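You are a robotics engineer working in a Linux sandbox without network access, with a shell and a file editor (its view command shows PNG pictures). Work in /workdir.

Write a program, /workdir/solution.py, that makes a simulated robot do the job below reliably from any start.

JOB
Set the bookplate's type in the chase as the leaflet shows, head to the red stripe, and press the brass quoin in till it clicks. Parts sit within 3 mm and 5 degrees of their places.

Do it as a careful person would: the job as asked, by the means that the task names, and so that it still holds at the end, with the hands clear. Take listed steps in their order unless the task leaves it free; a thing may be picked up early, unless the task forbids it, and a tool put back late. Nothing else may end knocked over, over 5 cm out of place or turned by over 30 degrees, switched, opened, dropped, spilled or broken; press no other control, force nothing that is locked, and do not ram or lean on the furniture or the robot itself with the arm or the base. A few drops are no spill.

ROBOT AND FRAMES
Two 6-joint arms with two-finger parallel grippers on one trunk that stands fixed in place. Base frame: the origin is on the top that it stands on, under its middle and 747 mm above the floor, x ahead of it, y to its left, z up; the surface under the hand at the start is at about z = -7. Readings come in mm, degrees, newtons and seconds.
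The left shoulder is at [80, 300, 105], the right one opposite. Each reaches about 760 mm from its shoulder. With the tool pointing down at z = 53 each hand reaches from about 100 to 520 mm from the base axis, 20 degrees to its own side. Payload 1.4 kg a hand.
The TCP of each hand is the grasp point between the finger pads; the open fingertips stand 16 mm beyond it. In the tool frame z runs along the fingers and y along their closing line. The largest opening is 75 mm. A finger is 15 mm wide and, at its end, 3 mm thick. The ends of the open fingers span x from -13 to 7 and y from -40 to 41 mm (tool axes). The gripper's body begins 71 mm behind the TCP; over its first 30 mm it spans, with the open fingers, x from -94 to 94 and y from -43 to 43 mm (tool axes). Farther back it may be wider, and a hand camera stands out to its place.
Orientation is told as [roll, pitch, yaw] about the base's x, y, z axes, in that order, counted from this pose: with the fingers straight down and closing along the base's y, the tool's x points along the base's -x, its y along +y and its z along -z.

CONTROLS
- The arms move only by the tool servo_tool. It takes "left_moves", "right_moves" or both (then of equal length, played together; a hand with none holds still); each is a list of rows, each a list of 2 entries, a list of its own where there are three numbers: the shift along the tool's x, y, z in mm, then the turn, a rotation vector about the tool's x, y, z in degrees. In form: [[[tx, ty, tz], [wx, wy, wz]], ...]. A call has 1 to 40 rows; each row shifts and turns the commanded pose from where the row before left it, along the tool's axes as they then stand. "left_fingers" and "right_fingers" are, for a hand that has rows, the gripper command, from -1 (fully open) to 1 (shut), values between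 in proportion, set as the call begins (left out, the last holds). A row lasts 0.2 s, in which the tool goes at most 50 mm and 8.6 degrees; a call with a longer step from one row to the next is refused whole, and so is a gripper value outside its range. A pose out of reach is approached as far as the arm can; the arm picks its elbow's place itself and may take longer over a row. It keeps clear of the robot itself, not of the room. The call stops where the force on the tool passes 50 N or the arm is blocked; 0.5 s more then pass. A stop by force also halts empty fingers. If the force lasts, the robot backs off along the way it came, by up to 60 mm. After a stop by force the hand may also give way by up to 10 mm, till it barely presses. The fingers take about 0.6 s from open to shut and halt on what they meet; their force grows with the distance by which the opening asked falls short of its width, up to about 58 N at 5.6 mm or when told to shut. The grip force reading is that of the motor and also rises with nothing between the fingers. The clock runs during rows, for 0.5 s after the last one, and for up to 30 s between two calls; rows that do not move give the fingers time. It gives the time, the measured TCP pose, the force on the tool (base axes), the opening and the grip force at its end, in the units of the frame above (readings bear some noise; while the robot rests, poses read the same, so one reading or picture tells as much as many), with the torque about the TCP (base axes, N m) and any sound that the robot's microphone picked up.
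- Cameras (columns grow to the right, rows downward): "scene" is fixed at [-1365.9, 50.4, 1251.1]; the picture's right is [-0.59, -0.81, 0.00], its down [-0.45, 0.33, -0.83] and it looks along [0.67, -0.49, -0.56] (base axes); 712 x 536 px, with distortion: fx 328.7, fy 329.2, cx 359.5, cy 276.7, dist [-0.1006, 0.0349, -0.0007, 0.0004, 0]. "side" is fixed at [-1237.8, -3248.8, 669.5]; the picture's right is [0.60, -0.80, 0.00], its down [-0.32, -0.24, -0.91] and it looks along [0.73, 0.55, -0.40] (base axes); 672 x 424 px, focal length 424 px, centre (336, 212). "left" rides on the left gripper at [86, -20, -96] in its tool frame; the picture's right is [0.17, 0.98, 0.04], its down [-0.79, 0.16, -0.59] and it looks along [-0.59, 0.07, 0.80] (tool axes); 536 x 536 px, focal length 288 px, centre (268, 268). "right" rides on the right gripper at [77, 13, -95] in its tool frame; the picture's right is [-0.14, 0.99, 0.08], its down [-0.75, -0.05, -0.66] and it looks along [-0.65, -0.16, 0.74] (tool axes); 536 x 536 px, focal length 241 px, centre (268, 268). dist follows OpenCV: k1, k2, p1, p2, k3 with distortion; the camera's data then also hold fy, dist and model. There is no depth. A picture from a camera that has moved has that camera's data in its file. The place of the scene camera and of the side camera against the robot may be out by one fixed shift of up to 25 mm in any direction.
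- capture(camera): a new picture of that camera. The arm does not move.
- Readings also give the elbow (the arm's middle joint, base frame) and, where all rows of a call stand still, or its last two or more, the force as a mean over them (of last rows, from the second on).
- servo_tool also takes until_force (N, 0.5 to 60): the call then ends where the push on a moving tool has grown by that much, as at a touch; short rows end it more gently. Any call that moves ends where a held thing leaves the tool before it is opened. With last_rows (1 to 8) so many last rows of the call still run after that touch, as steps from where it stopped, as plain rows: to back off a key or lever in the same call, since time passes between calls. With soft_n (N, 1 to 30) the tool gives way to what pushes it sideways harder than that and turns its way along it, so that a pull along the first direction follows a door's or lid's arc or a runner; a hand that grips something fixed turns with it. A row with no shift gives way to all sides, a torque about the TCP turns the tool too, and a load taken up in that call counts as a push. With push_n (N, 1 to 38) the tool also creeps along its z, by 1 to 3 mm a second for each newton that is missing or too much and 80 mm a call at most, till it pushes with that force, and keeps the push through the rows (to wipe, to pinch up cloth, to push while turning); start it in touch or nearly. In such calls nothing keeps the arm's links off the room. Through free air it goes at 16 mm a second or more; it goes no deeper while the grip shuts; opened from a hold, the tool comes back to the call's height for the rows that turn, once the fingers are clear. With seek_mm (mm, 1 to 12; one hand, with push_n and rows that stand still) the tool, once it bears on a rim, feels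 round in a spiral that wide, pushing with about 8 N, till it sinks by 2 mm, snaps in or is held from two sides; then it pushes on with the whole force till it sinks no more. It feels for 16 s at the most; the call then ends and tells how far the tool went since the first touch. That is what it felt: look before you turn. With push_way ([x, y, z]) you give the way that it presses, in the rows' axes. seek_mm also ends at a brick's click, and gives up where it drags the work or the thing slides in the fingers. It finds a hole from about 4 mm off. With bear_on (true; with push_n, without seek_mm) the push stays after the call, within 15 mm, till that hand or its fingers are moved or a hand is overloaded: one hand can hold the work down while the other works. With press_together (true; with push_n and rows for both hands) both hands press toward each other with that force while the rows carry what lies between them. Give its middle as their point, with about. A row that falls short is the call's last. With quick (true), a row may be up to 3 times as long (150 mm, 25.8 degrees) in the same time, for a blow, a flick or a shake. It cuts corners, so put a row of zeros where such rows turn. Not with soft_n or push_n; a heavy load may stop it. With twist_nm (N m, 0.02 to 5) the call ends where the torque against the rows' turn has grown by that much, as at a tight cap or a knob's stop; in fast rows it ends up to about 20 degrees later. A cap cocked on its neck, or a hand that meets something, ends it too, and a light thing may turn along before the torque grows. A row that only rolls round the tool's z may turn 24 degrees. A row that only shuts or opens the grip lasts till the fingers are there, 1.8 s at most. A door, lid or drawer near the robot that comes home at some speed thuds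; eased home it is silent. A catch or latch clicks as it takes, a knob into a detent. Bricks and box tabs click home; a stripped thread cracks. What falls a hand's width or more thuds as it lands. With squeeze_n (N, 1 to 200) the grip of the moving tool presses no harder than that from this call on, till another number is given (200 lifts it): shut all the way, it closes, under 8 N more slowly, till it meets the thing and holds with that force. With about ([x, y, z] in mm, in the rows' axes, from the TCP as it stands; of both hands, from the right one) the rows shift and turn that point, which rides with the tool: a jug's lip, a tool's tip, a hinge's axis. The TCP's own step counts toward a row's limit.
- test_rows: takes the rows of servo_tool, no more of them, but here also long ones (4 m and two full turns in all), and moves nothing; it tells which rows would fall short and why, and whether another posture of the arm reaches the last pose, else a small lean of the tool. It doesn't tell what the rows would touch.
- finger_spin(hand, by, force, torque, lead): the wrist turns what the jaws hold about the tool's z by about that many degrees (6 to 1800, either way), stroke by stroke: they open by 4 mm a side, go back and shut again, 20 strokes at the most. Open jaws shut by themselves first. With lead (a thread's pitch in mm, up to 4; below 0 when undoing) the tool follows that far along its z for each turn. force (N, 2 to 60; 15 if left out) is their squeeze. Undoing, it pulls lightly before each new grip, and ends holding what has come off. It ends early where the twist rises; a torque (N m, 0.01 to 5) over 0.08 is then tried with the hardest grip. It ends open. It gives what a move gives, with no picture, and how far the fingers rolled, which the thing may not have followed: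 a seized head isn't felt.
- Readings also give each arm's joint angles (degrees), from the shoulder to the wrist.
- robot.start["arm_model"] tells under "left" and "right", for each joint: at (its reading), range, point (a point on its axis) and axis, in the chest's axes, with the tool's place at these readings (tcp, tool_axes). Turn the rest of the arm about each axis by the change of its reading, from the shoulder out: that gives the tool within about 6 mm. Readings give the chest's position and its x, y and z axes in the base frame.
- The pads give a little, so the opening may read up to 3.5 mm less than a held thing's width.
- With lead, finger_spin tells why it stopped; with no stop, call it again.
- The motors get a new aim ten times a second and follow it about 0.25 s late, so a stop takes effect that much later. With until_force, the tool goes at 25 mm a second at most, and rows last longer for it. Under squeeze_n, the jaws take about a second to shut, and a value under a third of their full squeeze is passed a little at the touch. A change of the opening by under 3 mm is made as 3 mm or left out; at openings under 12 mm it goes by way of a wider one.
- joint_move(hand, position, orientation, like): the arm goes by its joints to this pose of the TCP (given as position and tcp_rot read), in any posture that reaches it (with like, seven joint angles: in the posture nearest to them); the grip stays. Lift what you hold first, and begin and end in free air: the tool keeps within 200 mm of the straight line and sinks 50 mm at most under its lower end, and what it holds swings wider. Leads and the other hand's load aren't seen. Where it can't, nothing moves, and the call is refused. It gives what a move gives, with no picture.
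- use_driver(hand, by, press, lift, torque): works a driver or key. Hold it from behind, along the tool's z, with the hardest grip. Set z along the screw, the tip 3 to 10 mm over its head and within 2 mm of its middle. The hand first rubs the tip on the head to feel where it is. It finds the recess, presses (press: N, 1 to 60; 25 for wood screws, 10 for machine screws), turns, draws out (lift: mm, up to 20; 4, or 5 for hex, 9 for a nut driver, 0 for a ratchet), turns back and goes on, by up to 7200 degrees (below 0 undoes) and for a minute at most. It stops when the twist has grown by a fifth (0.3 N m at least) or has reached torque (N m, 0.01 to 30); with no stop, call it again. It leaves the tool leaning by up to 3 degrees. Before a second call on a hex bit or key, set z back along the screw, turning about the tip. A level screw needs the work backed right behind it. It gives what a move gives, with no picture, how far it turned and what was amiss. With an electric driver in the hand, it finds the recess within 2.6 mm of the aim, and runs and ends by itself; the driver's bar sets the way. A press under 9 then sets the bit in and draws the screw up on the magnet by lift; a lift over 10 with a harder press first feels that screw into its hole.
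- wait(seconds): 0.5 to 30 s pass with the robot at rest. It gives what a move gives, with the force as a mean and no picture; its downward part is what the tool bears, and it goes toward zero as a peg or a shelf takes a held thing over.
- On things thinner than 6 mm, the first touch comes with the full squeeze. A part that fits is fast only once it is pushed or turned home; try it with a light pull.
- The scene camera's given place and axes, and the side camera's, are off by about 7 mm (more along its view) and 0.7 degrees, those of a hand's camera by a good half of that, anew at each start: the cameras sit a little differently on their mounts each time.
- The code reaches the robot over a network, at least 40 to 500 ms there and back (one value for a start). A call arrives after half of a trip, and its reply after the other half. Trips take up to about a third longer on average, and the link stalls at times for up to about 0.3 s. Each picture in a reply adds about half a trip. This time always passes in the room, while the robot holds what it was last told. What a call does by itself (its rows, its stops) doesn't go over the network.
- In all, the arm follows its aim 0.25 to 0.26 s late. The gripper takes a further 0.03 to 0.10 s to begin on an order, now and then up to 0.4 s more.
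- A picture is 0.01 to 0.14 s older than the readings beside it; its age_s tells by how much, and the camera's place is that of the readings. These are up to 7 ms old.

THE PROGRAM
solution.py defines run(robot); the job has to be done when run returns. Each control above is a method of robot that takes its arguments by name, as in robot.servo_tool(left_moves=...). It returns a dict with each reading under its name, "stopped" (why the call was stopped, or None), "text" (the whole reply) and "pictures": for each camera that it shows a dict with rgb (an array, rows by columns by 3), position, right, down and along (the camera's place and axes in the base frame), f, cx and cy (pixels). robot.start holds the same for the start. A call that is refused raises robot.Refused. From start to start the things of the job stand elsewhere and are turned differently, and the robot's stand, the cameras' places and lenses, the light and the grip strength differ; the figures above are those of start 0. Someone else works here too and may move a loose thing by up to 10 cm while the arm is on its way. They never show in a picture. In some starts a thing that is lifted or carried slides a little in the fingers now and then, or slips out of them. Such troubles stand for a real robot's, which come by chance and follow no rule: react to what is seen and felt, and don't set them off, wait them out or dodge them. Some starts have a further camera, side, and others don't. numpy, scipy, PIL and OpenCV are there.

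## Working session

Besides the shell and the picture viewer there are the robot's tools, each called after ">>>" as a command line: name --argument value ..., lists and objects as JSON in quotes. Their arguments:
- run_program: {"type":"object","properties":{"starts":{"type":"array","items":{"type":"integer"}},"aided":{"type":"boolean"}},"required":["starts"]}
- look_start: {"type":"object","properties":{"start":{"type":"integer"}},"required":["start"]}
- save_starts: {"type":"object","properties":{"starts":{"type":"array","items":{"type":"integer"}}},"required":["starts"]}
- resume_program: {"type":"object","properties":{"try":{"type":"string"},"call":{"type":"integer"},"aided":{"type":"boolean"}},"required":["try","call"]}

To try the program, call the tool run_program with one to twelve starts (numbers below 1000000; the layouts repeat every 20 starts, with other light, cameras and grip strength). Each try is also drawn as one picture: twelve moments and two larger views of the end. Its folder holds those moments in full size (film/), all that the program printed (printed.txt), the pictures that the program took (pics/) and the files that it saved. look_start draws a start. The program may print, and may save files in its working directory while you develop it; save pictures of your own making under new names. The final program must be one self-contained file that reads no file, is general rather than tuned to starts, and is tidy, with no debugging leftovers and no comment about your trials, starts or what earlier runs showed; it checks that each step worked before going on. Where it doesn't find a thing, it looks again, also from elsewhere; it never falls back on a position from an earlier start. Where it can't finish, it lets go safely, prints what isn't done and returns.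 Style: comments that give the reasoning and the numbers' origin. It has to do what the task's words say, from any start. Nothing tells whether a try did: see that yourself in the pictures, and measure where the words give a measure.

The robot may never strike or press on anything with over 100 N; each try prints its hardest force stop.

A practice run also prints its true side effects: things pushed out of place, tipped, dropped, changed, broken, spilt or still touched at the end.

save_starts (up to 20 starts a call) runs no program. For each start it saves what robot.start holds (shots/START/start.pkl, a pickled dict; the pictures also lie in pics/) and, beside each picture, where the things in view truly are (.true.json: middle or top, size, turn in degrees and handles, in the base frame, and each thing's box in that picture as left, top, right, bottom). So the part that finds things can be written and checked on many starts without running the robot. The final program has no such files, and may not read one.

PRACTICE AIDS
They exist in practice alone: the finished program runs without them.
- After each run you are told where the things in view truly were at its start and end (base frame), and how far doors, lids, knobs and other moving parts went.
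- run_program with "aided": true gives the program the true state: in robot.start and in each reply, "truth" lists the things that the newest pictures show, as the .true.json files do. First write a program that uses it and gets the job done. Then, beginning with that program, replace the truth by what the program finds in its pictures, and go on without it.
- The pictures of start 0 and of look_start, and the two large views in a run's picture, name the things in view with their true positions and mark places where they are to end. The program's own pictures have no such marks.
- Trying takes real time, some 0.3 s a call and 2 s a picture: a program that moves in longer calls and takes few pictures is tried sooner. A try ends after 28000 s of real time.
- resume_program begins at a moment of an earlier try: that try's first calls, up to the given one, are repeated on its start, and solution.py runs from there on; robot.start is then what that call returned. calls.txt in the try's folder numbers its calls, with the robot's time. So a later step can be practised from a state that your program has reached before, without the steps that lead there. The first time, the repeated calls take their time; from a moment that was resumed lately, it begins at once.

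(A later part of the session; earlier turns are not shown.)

View /workdir/pics/lay0.png

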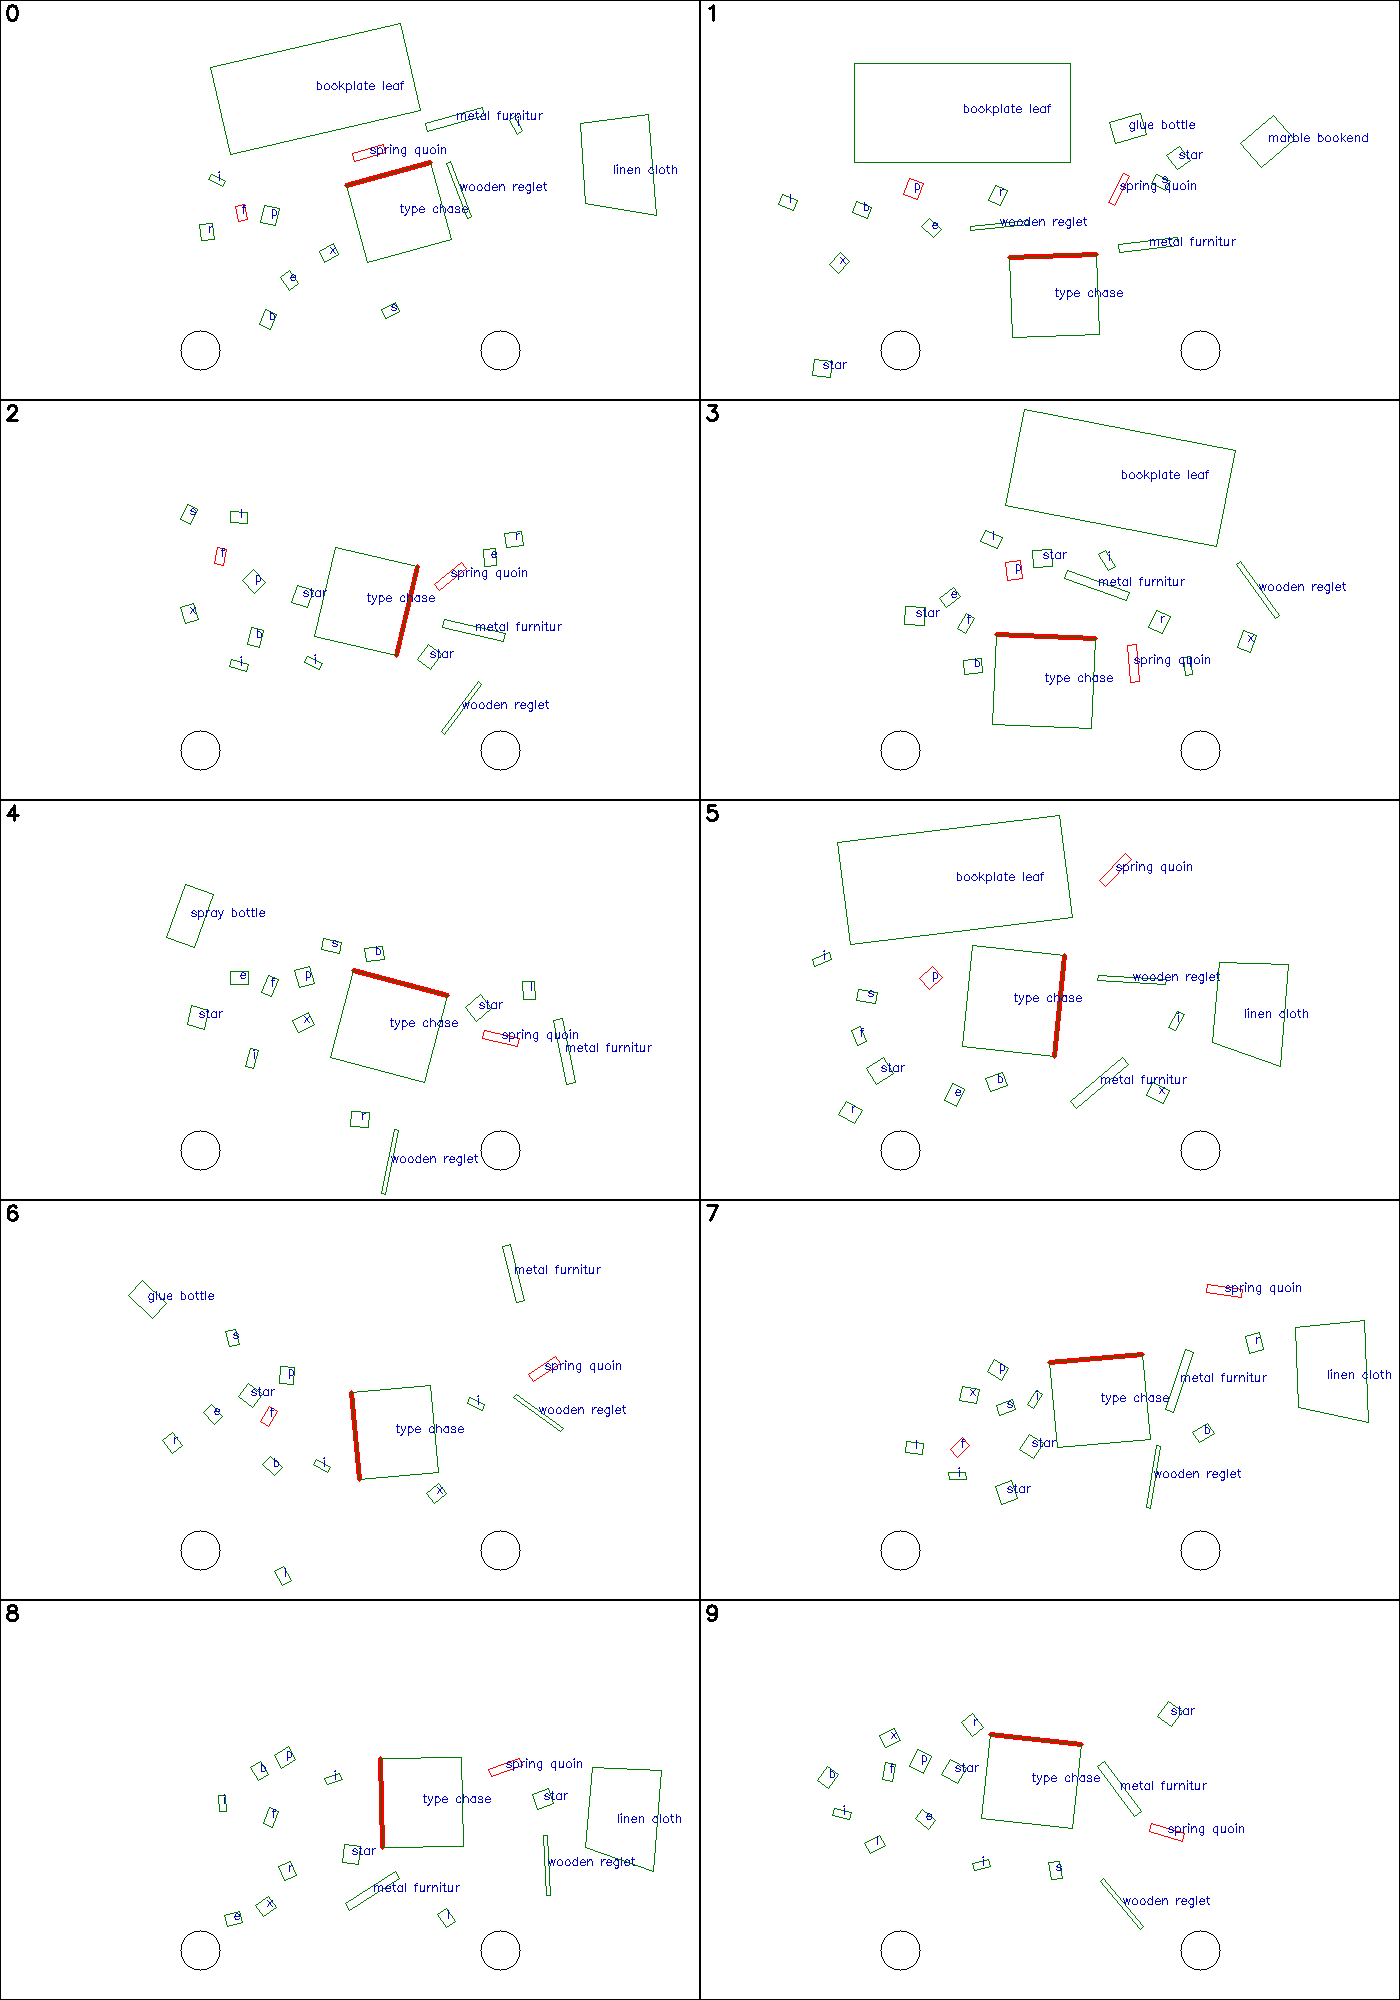

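View /workdir/pics/lay1.png

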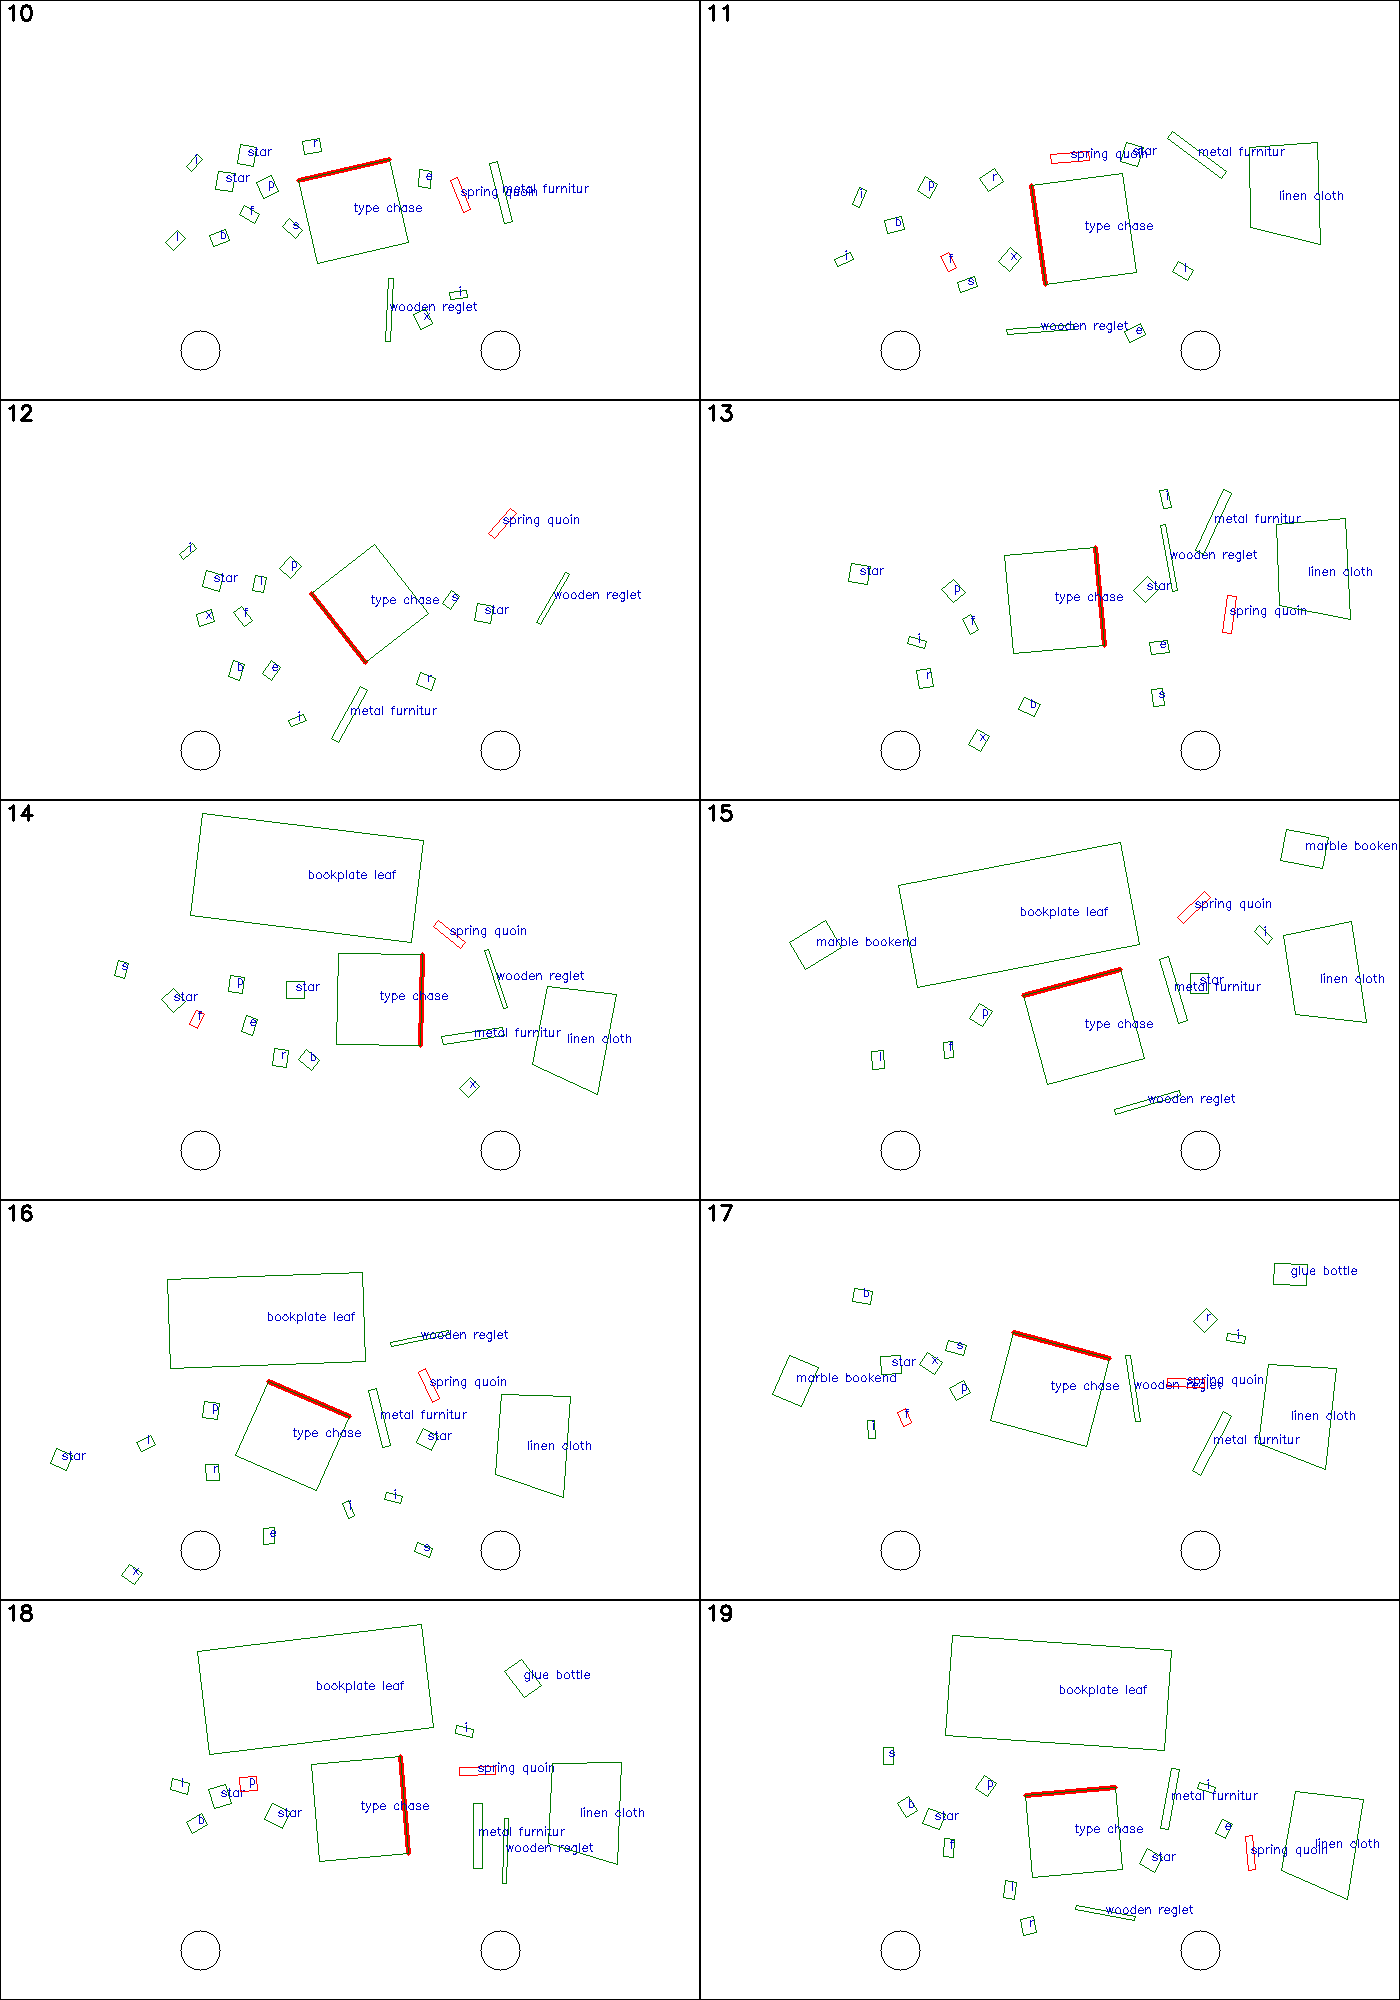

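```bash
cd /workdir && cat > dev/base0.py <<'E'
import numpy as np, cv2, pickle, json
from scipy.spatial.transform import Rotation as Rot
R0=np.diag([-1.,1,-1])
def rpy(r,p,y): return Rot.from_euler('xyz',[r,p,y],degrees=True).as_matrix()@R0
def torpy(R): return Rot.from_matrix(R@R0.T).as_euler('xyz',degrees=True)
class Arm:
    def __init__(s,robot,h):
        s.robot=robot;s.h=h;s.upd(robot.start);s.cp=s.p.copy();s.cR=s.R.copy()
    def upd(s,r):
        s.r=r;s.p=np.array(r[s.h+'_position']);s.R=rpy(*r[s.h+'_tcp_rot'])
    def go(s,p,R,fingers=None,step=40,still=0,**kw):
        p=np.array(p,float)
        rv=Rot.from_matrix(s.cR.T@R).as_rotvec(degrees=True)
        n=int(max(1,np.ceil(np.linalg.norm(p-s.cp)/step),np.ceil(np.linalg.norm(rv)/8)))
        rows=[];Rc=s.cR.copy()
        for i in range(n):
            rows.append([(Rc.T@(p-s.cp)/n).tolist(),(rv/n).tolist()])
            Rc=Rc@Rot.from_rotvec(rv/n,degrees=True).as_matrix()
        rows+=[[[0,0,0],[0,0,0]]]*still
        a={s.h+'_moves':rows}
        if fingers is not None:a[s.h+'_fingers']=fingers
        r=s.robot.servo_tool(**a,**kw)
        s.cp=p;s.cR=R;s.upd(r)
        print(s.h,'t',r['time'],'cmd',p.round(1),torpy(R).round(1),'err',(s.p-p).round(1),Rot.from_matrix(s.R@R.T).as_rotvec(degrees=True).round(1),'F',r[s.h+'_ft_force'],r[s.h+'_joint angles'],r['stopped'],list(r['pictures']))
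        return r
E
cat dev/base0.py > solution.py; cat >> solution.py <<'E'
def run(robot):
    L=Arm(robot,'left');Rr=Arm(robot,'right')
    r=L.go([350,200,180],rpy(0,-30,0))
    print(r['text'],r.keys())
    r=robot.capture(camera='left'); print(r['text'],r.keys())
    for y in (150,30,-60):
        L.go([390-(y-30)*.23,y,220],rpy(0,-50,13));robot.capture(camera='left')
        L.go([480-(y-30)*.23,y+20,240],rpy(0,-55,13));robot.capture(camera='left')
        L.go([440-(y-30)*.23,y+10,130],rpy(0,-45,13));robot.capture(camera='left')
    L.go([350,300,130],rpy(0,0,0))
    Rr.go([370,-90,130],rpy(0,0,15));robot.capture(camera='right')
    Rr.go([370,-90,60],rpy(0,0,15));robot.capture(camera='right')
    Rr.go([440,-40,60],rpy(0,0,15));r=robot.capture(camera='right')
    print(json.dumps(r.get('truth')))
    print(robot.test_rows(right_moves=[[[0,0,-300],[0,0,0]]]))
E
```

```text
(no output)
```

>>> run_program --starts '[0]' --aided true

```text
start 0: the program ran to its end; ended at 22 s after 28 calls; force stops 0; side effects: none; picture: runs/003_start0/film.png
truly, at the start (base frame, mm): type chase middle [335.0, -98.0, 4.0], turned -75.0 degrees; letter e block middle [199.0, 121.0, 4.0], turned 127.0 degrees; letter x block middle [254.0, 42.0, 4.0], turned 27.0 degrees; letter i block middle [399.0, 266.0, 4.0], turned -26.0 degrees; letter b block middle [121.0, 164.0, 4.0], turned 69.0 degrees; letter r block middle [296.0, 286.0, 4.0], turned -86.0 degrees; letter i block middle [509.0, -332.0, 4.0], turned -60.0 degrees; letter s block middle [139.0, -81.0, 4.0], turned -153.0 degrees; wooden reglet middle [380.0, -218.0, 3.0], turned -159.0 degrees; metal furniture bar middle [521.0, -210.0, 3.0], turned -74.0 degrees; spring quoin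 middle [454.0, -38.0, 1.0], turned 106.0 degrees; letter f block middle [334.0, 217.0, 9.0], turned -77.0 degrees; letter p block middle [329.0, 160.0, 4.0], turned -103.0 degrees; linen cloth middle [414.0, -525.0, 14.0], its own corners [[384.0, -521.0, -6.0], [329.0, -613.0, 9.0], [532.0, -549.0, -6.0], [430.0, -457.0, -6.0]], 25% lying open; bookplate leaflet middle [582.0, 69.0, 116.0], turned -77.0 degrees; sample book leaflet middle [493.0, 230.0, -239.0], turned -51.0 degrees
truly, at the end (base frame, mm): type chase middle [335.0, -98.0, 4.0], turned -75.0 degrees; letter e block middle [199.0, 121.0, 4.0], turned 127.0 degrees; letter x block middle [254.0, 42.0, 4.0], turned 27.0 degrees; letter i block middle [399.0, 266.0, 4.0], turned -26.0 degrees; letter b block middle [121.0, 164.0, 4.0], turned 69.0 degrees; letter r block middle [296.0, 286.0, 4.0], turned -86.0 degrees; letter s block middle [139.0, -81.0, 4.0], turned -153.0 degrees; wooden reglet middle [380.0, -218.0, 3.0], turned -159.0 degrees; metal furniture bar middle [521.0, -210.0, 3.0], turned -74.0 degrees; spring quoin middle [454.0, -38.0, 1.0], turned 106.0 degrees; letter f block middle [334.0, 217.0, 9.0], turned -77.0 degrees; letter p block middle [329.0, 160.0, 4.0], turned -103.0 degrees; bookplate leaflet middle [582.0, 69.0, 116.0], turned -77.0 degrees; wall shelf leaflet middle [533.0, -199.0, -239.0], turned -92.0 degrees; sample book leaflet middle [493.0, 230.0, -239.0], turned -51.0 degrees
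all short: row 1 (row 1: joint 4 at its end (1 is at the shoulder); short by 298.0 mm and 0.0 degrees; no clear posture reaches the last pose from here)', 'right hand would fall short': 'row 1 (row 1: joint 4 at its end (1 is at the shoulder); short by 298.0 mm and 0.0 degrees; no clear posture reaches the last pose from here)', 'truth': [{'name': 'type chase', 'centre': [335.0, -98.0, 4.0], 'size': [174.0, 159.0, 22.0], 'yaw': -75.0, 'tilt': 0, 'foot_top_z': [-7.0, 15.0]}, {'name': 'letter e block', 'centre': [199.0, 121.0, 4.0], 'size': [22.0, 32.0, 21.0], 'yaw': 127.0, 'tilt': 0, 'foot_top_z': [-7.0, 14.0]}, {'name': 'letter x block', 'centre': [254.0, 42.0, 4.0], 'size': [25.0, 32.0, 21.0], 'yaw': 27.0, 'tilt': 0, 'foot_top_z': [-7.0, 14.0]}, {'name': 'letter i block', 'centre': [399.0, 266.0, 4.0], 'size': [13.0, 32.0, 21.0], 'yaw': -26.0, 'tilt': 0, 'foot_top_z': [-7.0, 14.0]}, {'name': 'letter b block', 'centre': [121.0, 164.0, 4.0], 'size': [24.0, 32.0, 21.0], 'yaw': 69.0, 'tilt': 0, 'foot_top_z': [-7.0, 14.0]}, {'name': 'letter r block', 'centre': [296.0, 286.0, 4.0], 'size': [26.0, 32.0, 21.0], 'yaw': -86.0, 'tilt': 0, 'foot_top_z': [-7.0, 14.0]}, {'name': 'letter s block', 'centre': [139.0, -81.0, 4.0], 'size': [20.0, 32.0, 21.0], 'yaw': -153.0, 'tilt': 0, 'foot_top_z': [-7.0, 14.0]}, {'name': 'wooden reglet', 'centre': [380.0, -218.0, 3.0], 'size': [117.0, 8.0, 19.0], 'yaw': -159.0, 'tilt': 0, 'foot_top_z': [-7.0, 12.0]}, {'name': 'metal furniture bar', 'centre': [521.0, -210.0, 3.0], 'size': [117.0, 16.0, 19.0], 'yaw': -74.0, 'tilt': 0, 'foot_top_z': [-7.0, 12.0]}, {'name': 'spring quoin', 'centre': [454.0, -38.0, 1.0], 'size': [65.0, 15.0, 32.0], 'yaw': 106.0, 'tilt': 90, 'foot_top_z': [-7.0, 8.0]}, {'name': 'letter f block', 'centre': [334.0, 217.0, 9.0],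 'size': [18.0, 32.0, 23.0], 'yaw': -77.0, 'tilt': 90, 'foot_top_z': [-7.0, 25.0]}, {'name': 'letter p block', 'centre': [329.0, 160.0, 4.0], 'size': [31.0, 35.0, 22.0], 'yaw': -103.0, 'tilt': 0, 'foot_top_z': [-7.0, 16.0]}, {'name': 'bookplate leaflet', 'centre': [582.0, 69.0, 116.0], 'size': [388.0, 178.0, 245.0], 'yaw': -77.0, 'tilt': 0, 'foot_top_z': [-7.0, 238.0]}, {'name': 'wall shelf leaflet', 'centre': [533.0, -199.0, -239.0], 'size': [388.0, 178.0, 245.0], 'yaw': -92.0, 'tilt': 0, 'foot_top_z': [-362.0, -117.0]}, {'name': 'sample book leaflet', 'centre': [493.0, 230.0, -239.0], 'size': [388.0, 178.0, 245.0], 'yaw': -51.0, 'tilt': 0, 'foot_top_z': [-362.0, -117.0]}], 'pictures': {}}
```

```bash
cd /workdir && cut -c1-400 runs/003_start0/printed.txt; ls runs/003_start0 runs/003_start0/pics; cat runs/003_start0/calls.txt | cut -c1-200 | head
```

```text
left t 1.4 cmd [350. 200. 180.] [  0. -30.   0.] err [ 0.5 -0.6 -0.9] [-0.1  0.2 -0.3] F [1.9, -0.7, 0.6] [22.1, -8.2, 0.0, 101.9, 58.3, 100.6, 19.2] None []
time: 1.4
left_position: [350.5, 199.4, 179.1]
left_tcp_rot: [-0.1, -29.8, -0.3]
left_ft_force: [1.9, -0.7, 0.6]
left_torque: [-0.08, 0.0, -0.06]
left_opening: 75.0
left_finger_force: 0.1
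left_joint angles: [22.1, -8.2, 0.0, 101.9, 58.3, 100.6, 19.2]
left_elbow: [42.9, 306.9, 366.0]
right_position: [398.3, -297.6, 130.7]
right_tcp_rot: [0.2, -0.1, -0.1]
right_ft_force: [0.0, 1.0, 0.6]
right_torque: [0.01, -0.01, 0.01]
right_opening: 75.0
right_finger_force: 0.0
right_joint angles: [0.3, 24.9, 0.0, 72.8, 82.2, 89.8, 0.4]
right_elbow: [190.9, -299.1, 343.9]
left joints allow a turn about the tool's z of: [140.0, -100.0]
chest position: [-0.0, -0.1, 105.0]
chest axes: [[1.0, 0.0, 0.0], [0.0, 1.0, 0.0], [0.0, 0.0, 1.0]] dict_keys(['stopped', 'text', 'time', 'left_position', 'left_tcp_rot', 'left_ft_force', 'left_torque', 'left_opening', 'left_finger_force', 'left_joint angles', 'left_elbow', 'right_position', 'right_tcp_rot', 'right_ft_force', 'right_torque', 'right_opening', 'right_finger_force', 'right_joint angles', 'right_elbow', "left joints all
taken dict_keys(['stopped', 'text', 'taken', 'truth', 'pictures'])
left t 2.9 cmd [362.4 150.  220. ] [  0. -50.  13.] err [-0.5 -0.2 -2.6] [ 0.1  0.2 -0.1] F [-1.1, 2.3, -2.1] [40.0, -8.8, 0.0, 100.5, 53.0, 127.6, 40.4] None []
left t 4.3 cmd [452.4 170.  240. ] [  0. -55.  13.] err [-0.7  1.  -1.1] [-0.  -0.   0.5] F [-4.7, 2.3, -2.5] [28.6, 0.6, 0.0, 91.2, 41.6, 123.3, 27.4] None []
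left t 5.7 cmd [412.4 160.  130. ] [  0. -45.  13.] err [ 1.5  1.3 -1.5] [ 0.3 -0.   0.2] F [0.1, -0.2, 2.6] [30.6, 0.0, 0.0, 111.1, 33.1, 119.5, 33.9] None []
left t 7.3 cmd [390.  30. 220.] [  0. -50.  13.] err [-0.1 -2.2  0.9] [ 0.   0.2 -0. ] F [-2.4, 5.8, -3.8] [51.5, 17.8, 0.0, 69.6, 65.7, 133.6, 53.5] None []
left t 8.8 cmd [480.  50. 240.] [  0. -55.  13.] err [0.1 1.  0.1] [-0.  -0.   0.1] F [-1.0, -1.4, 0.0] [41.3, 24.6, 0.0, 59.9, 55.8, 131.8, 38.7] None []
left t 10.2 cmd [440.  40. 130.] [  0. -45.  13.] err [ 0.6  0.2 -0.4] [ 0.2 -0.2  0.1] F [5.0, -4.6, 2.1] [43.5, 22.1, 0.0, 83.2, 45.7, 126.4, 46.8] None []
left t 11.8 cmd [410.7 -60.  220. ] [  0. -50.  13.] err [ 0.8  7.2 -2.9] [-0.3  0.3 -0.4] F [-3.3, 5.6, -1.5] [55.6, 48.1, 0.0, 20.7, 87.5, 134.9, 58.4] None []
left t 12.9 cmd [500.7 -40.  240. ] [  0. -55.  13.] err [-66.2  -8.  -21.2] [-1.5  3.5  0. ] F [-0.9, 1.9, 0.1] [53.3, 51.1, 0.0, 15.5, 86.4, 135.3, 55.2] None []
left t 14.3 cmd [460.7 -50.  130. ] [  0. -45.  13.] err [-74.3  -6.1 -16.8] [-1.   3.6 -0.2] F [4.0, -7.9, 1.3] [56.0, 36.0, 0.0, 63.5, 62.7, 127.9, 62.7] None []
left t 17.1 cmd [350. 300. 130.] [0. 0. 0.] err [-73.7  -9.2 -19. ] [-1.1  3.5 -0.2] F [-2.3, 1.6, -0.7] [1.3, 0.8, 0.0, 107.7, 74.9, 88.8, 1.1] None []
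right t 18.9 cmd [370. -90. 130.] [ 0.  0. 15.] err [1.  0.1 0.8] [ 0.2  0.1 -0.1] F [-6.7, -4.1, -3.9] [32.0, 34.5, 0.0, 58.1, 87.3, 89.8, 17.1] None []
right t 20.2 cmd [370. -90.  60.] [ 0.  0. 15.] err [-0.3  0.5  1.8] [ 0.1  0.3 -0.1] F [0.2, 1.4, 1.2] [32.1, 33.6, 0.0, 75.4, 71.2, 89.8, 17.2] None []
right t 21.6 cmd [440. -40.  60.] [ 0.  0. 15.] err [-8.2 -7.8  0.4] [ 0.5 -0.2  0. ] F [-7.8, -4.5, -1.9] [32.4, 57.8, 0.0, 33.4, 88.5, 89.7, 17.4] None []
[{"name": "type chase", "centre": [335.0, -98.0, 4.0], "size": [174.0, 159.0, 22.0], "yaw": -75.0, "tilt": 0, "foot_top_z": [-7.0, 15.0]}, {"name": "letter e block", "centre": [199.0, 121.0, 4.0], "size": [22.0, 32.0, 21.0], "yaw": 127.0, "tilt": 0, "foot_top_z": [-7.0, 14.0]}, {"name": "letter x block", "centre": [254.0, 42.0, 4.0], "size": [25.0, 32.0, 21.0], "yaw": 27.0, "tilt": 0, "foot_top_z"
{'stopped': None, 'text': 'right hand would fall short: row 1 (row 1: joint 4 at its end (1 is at the shoulder); short by 298.0 mm and 0.0 degrees; no clear posture reaches the last pose from here)', 'right hand would fall short': 'row 1 (row 1: joint 4 at its end (1 is at the shoulder); short by 298.0 mm and 0.0 degrees; no clear posture reaches the last pose from here)', 'truth': [{'name': 'type
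runs/003_start0:
calls.txt
film
film.png
pics
printed.txt
solution.py

runs/003_start0/pics:
000_left.json
000_left.png
000_right.json
000_right.png
000_scene.json
000_scene.png
000_side.json
000_side.png
002_left.json
002_left.png
004_left.json
004_left.png
006_left.json
006_left.png
009_left.json
009_left.png
011_left.json
011_left.png
013_left.json
013_left.png
015_left.json
015_left.png
018_left.json
018_left.png
020_left.json
020_left.png
022_left.json
022_left.png
026_right.json
026_right.png
028_right.json
028_right.png
030_right.json
030_right.png
1 1.4 s servo_tool
2 1.6 s capture
3 2.9 s servo_tool
4 3.0 s capture
5 4.3 s servo_tool
6 4.4 s capture
7 5.7 s servo_tool
8 5.8 s capture
9 7.3 s servo_tool
10 7.5 s capture
```

View /workdir/runs/003_start0/film.png

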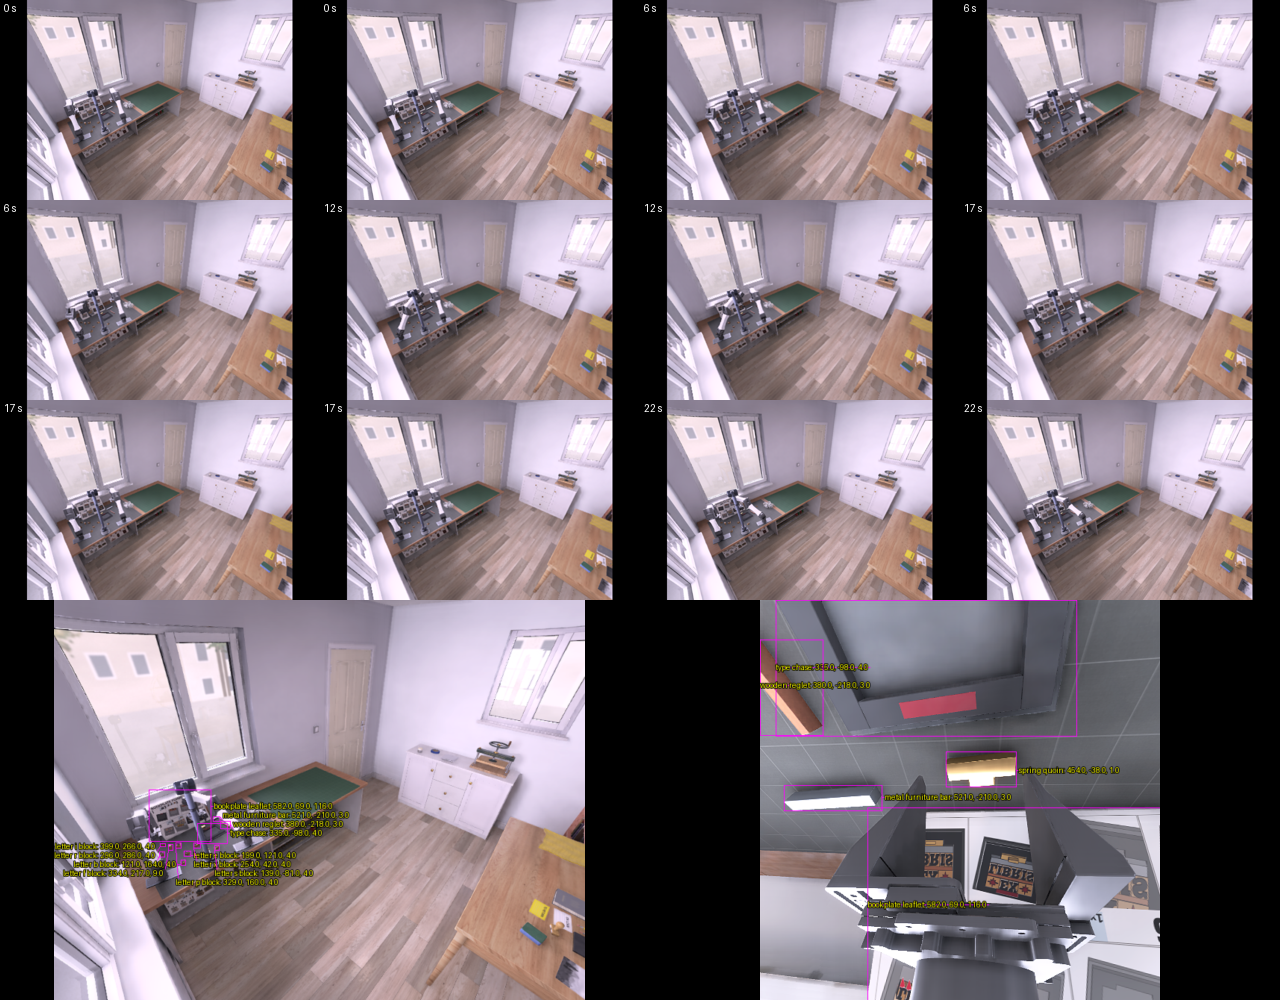

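```bash
cd /workdir && cat > dev/mont.py <<'E'
import sys,cv2,numpy as np,os
# mont.py out cols scale rot files...
out,cols,sc,rot=sys.argv[1],int(sys.argv[2]),float(sys.argv[3]),int(sys.argv[4])
ims=[]
for f in sys.argv[5:]:
    im=cv2.imread(f)
    if rot: im=im[::-1,::-1].copy()
    im=cv2.resize(im,None,fx=sc,fy=sc,interpolation=cv2.INTER_CUBIC if sc>1 else cv2.INTER_AREA)
    lab=f.split('/')[-3][-8:]+' '+os.path.basename(f)[:-4] if f.count('/')>=2 else os.path.basename(f)
    cv2.putText(im,lab,(3,14),0,.45,(0,255,255),1);ims.append(im)
H=max(i.shape[0] for i in ims);W=max(i.shape[1] for i in ims)
ims=[cv2.copyMakeBorder(i,0,H-i.shape[0],0,W-i.shape[1],0) for i in ims]
while len(ims)%cols: ims.append(ims[0]*0)
cv2.imwrite('/workdir/pics/'+out+'.png',np.vstack([np.hstack(ims[i:i+cols]) for i in range(0,len(ims),cols)]))
E
python3 dev/mont.py m 3 1 1 runs/003_start0/pics/{002,004,006,009,011,013,015,018,022}_left.png
```

```text
(no output)
```

View /workdir/pics/m.png

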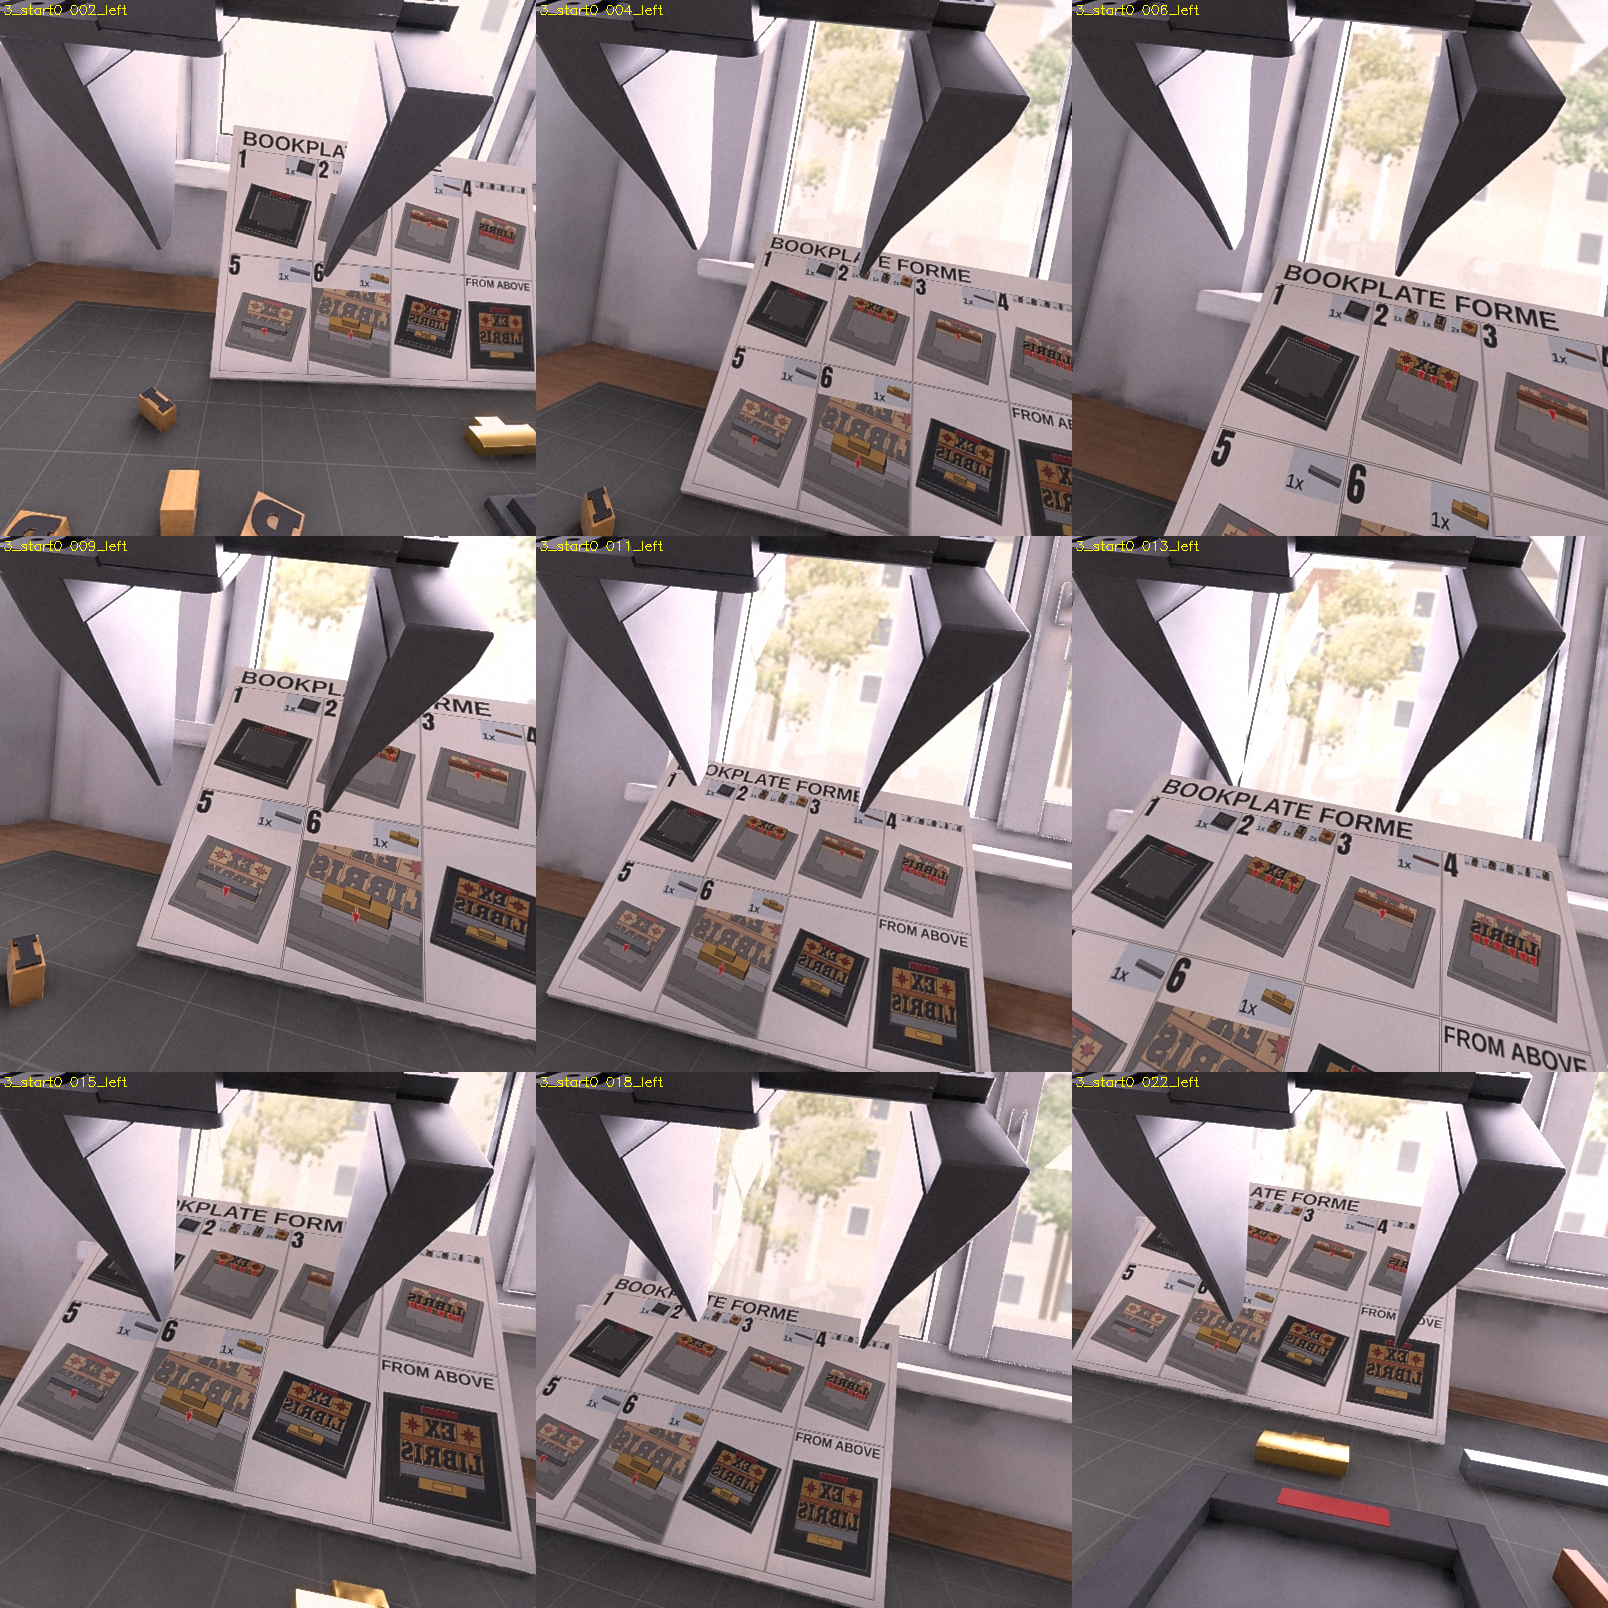

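```bash
cd /workdir && cat dev/base0.py > solution.py; cat >> solution.py <<'E'
def run(robot):
    L=Arm(robot,'left');Rr=Arm(robot,'right')
    cl=lambda:robot.capture(camera='left')
    cr=lambda:robot.capture(camera='right')
    L.go([440,110,130],rpy(0,-40,0))
    L.go([500,100,120],rpy(0,-45,5));cl()
    L.go([530,-60,130],rpy(0,-50,-5));cl()
    L.go([555,-85,120],rpy(0,-50,-5));cl()
    L.go([490,-50,50],rpy(0,-20,-10));cl()
    L.go([450,-30,40],rpy(0,-20,-10));cl()
    L.go([440,-60,40],rpy(0,-20,-70));cl()
    L.go([340,-130,80],rpy(0,-15,-70));cl()
    L.go([350,300,130],rpy(0,0,0))
    Rr.go([410,-100,110],rpy(0,0,15));cr()
    Rr.go([320,-100,60],rpy(0,0,15));cr()
    Rr.go([300,-60,60],rpy(0,0,105));cr()
    Rr.go([280,-80,50],rpy(0,0,140));cr()
    Rr.go([300,-120,50],rpy(0,0,-70));cr()
E
```

```text
(no output)
```

>>> run_program --starts '[0]'

```text
start 0: the program ran to its end; ended at 26 s after 26 calls; force stops 0; side effects: none; picture: runs/004_start0/film.png
truly, at the start (base frame, mm): type chase middle [335.0, -98.0, 4.0], turned -75.0 degrees; letter e block middle [199.0, 121.0, 4.0], turned 127.0 degrees; letter x block middle [254.0, 42.0, 4.0], turned 27.0 degrees; letter i block middle [399.0, 266.0, 4.0], turned -26.0 degrees; letter b block middle [121.0, 164.0, 4.0], turned 69.0 degrees; letter r block middle [296.0, 286.0, 4.0], turned -86.0 degrees; letter i block middle [509.0, -332.0, 4.0], turned -60.0 degrees; letter s block middle [139.0, -81.0, 4.0], turned -153.0 degrees; wooden reglet middle [380.0, -218.0, 3.0], turned -159.0 degrees; metal furniture bar middle [521.0, -210.0, 3.0], turned -74.0 degrees; spring quoin middle [454.0, -38.0, 1.0], turned 106.0 degrees; letter f block middle [334.0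, 217.0, 9.0], turned -77.0 degrees; letter p block middle [329.0, 160.0, 4.0], turned -103.0 degrees; linen cloth middle [414.0, -525.0, 14.0], its own corners [[384.0, -521.0, -6.0], [329.0, -613.0, 9.0], [532.0, -549.0, -6.0], [430.0, -457.0, -6.0]], 25% lying open; bookplate leaflet middle [582.0, 69.0, 116.0], turned -77.0 degrees; sample book leaflet middle [493.0, 230.0, -239.0], turned -51.0 degrees
truly, at the end (base frame, mm): type chase middle [335.0, -98.0, 4.0], turned -75.0 degrees; star block middle [151.0, -6.0, 4.0], turned -70.0 degrees; letter e block middle [199.0, 121.0, 4.0], turned 127.0 degrees; letter x block middle [254.0, 42.0, 4.0], turned 27.0 degrees; letter l block middle [185.0, 343.0, 4.0], turned 54.0 degrees; letter i block middle [399.0, 266.0, 4.0], turned -26.0 degrees; letter b block middle [121.0, 164.0, 4.0], turned 69.0 degrees; letter r block middle [296.0, 286.0, 4.0], turned -86.0 degrees; letter i block middle [509.0, -332.0, 4.0], turned -60.0 degrees; letter s block middle [139.0, -81.0, 4.0], turned -153.0 degrees; wooden reglet middle [380.0, -218.0, 3.0], turned -159.0 degrees; metal furniture bar middle [521.0, -210.0, 3.0], turned -74.0 degrees; spring quoin middle [454.0, -38.0, 1.0], turned 106.0 degrees; letter f block middle [334.0, 217.0, 9.0], turned -77.0 degrees; letter p block middle [329.0, 160.0, 4.0], turned -103.0 degrees; bookplate leaflet middle [582.0, 69.0, 116.0], turned -77.0 degrees
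left t 1.8 cmd [440. 110. 130.] [  0. -40.   0.] err [-0.6 -0.1 -1.2] [-0.2  0.2 -0.3] F [0.9, -1.0, 1.0] [31.6, 10.0, 0.0, 98.3, 36.2, 109.3, 25.1] None []
left t 2.9 cmd [500. 100. 120.] [  0. -45.   5.] err [ 0.8 -0.2 -1.5] [ 0.1  0.2 -0.2] F [-6.6, 4.5, -2.8] [30.3, 20.8, 0.0, 89.1, 31.0, 113.9, 26.5] None []
left t 4.8 cmd [530. -60. 130.] [  0. -50.  -5.] err [-0.7 -1.9  0.3] [-0.2  0.2  0.1] F [-7.4, 7.7, -3.4] [43.5, 46.8, 0.0, 47.8, 42.5, 118.3, 27.4] None []
left t 5.9 cmd [555. -85. 120.] [  0. -50.  -5.] err [-3.2  1.7  5.8] [-0.8 -0.3 -0. ] F [-1.6, 1.3, 2.1] [43.6, 64.4, 0.0, 16.0, 56.0, 118.3, 27.4] None []
left t 7.5 cmd [490. -50.  50.] [  0. -20. -10.] err [ 50.5 -25.5  59. ] [ -3.4 -25.2   4.1] F [-3.4, 3.0, 0.4] [43.0, 64.4, 0.0, 17.0, 59.7, 115.5, 28.0] None []
left t 8.7 cmd [450. -30.  40.] [  0. -20. -10.] err [ 55.2 -27.2  37.5] [ -3.  -24.5   3.8] F [4.0, -3.6, -1.7] [44.2, 44.3, 0.0, 61.4, 36.6, 116.1, 29.0] None []
left t 11.1 cmd [440. -60.  40.] [  0. -20. -70.] err [ 58.6 -27.4  40.9] [ -3.3 -25.    4.4] F [-7.4, 9.6, -2.6] [45.5, 47.9, 0.0, 53.9, 39.9, 97.5, -26.6] None []
left t 13.0 cmd [ 340. -130.   80.] [  0. -15. -70.] err [ 53.1 -34.4   1.7] [ -3.7 -24.8   3.9] F [5.2, -9.9, 2.4] [60.3, 56.3, 0.0, 36.2, 56.6, 107.1, -13.5] None []
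left t 16.0 cmd [350. 300. 130.] [0. 0. 0.] err [ 10.3 -32.6 -31.4] [ -3.3 -25.3   4. ] F [3.4, -1.9, 1.4] [4.7, -7.0, 0.0, 118.3, 43.3, 89.7, 8.9] None []
right t 17.6 cmd [ 410. -100.  110.] [ 0.  0. 15.] err [0.5 0.2 2. ] [ 0.4 -0.3  0. ] F [-7.6, -4.6, -3.2] [28.2, 42.3, 0.0, 49.5, 87.7, 89.8, 13.3] None []
right t 19.1 cmd [ 320. -100.   60.] [ 0.  0. 15.] err [1.3 1.4 1.3] [ 0.3 -0.   0. ] F [5.7, 4.0, -0.2] [34.9, 22.8, 0.0, 91.6, 65.4, 89.7, 19.9] None []
right t 22.3 cmd [300. -60.  60.] [  0.   0. 105.] err [0.3 0.3 0.2] [-0.1  0.2 -0.4] F [2.4, 2.3, -0.5] [50.9, 21.6, 0.0, 93.5, 65.0, 89.9, -53.7] None []
right t 24.1 cmd [280. -80.  50.] [  0.   0. 140.] err [-0.2 -0.6  0.2] [ 0.1  0.2 -0.1] F [2.3, 2.9, 0.5] [53.0, 10.6, 0.0, 110.2, 59.2, 89.8, -86.9] None []
right t 25.8 cmd [ 300. -120.   50.] [  0.   0. -70.] err [-16.2  32.6  -0.2] [-3.000e-01  1.000e-01 -1.215e+02] F [-1.5, -0.8, -0.5] [50.7, 5.7, 0.0, 115.9, 58.5, 89.9, -117.8] None []
```

```bash
cd /workdir && ls runs/004_start0/pics/*.png; python3 dev/mont.py m 3 1 1 $(ls runs/004_start0/pics/*.png | grep -v 000_)
```

```text
runs/004_start0/pics/000_left.png
runs/004_start0/pics/000_right.png
runs/004_start0/pics/000_scene.png
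runs/004_start0/pics/000_side.png
runs/004_start0/pics/003_left.png
runs/004_start0/pics/005_left.png
runs/004_start0/pics/008_left.png
runs/004_start0/pics/010_left.png
runs/004_start0/pics/012_left.png
runs/004_start0/pics/015_left.png
runs/004_start0/pics/017_left.png
runs/004_start0/pics/021_right.png
runs/004_start0/pics/023_right.png
runs/004_start0/pics/025_right.png
runs/004_start0/pics/028_right.png
runs/004_start0/pics/030_right.png
```

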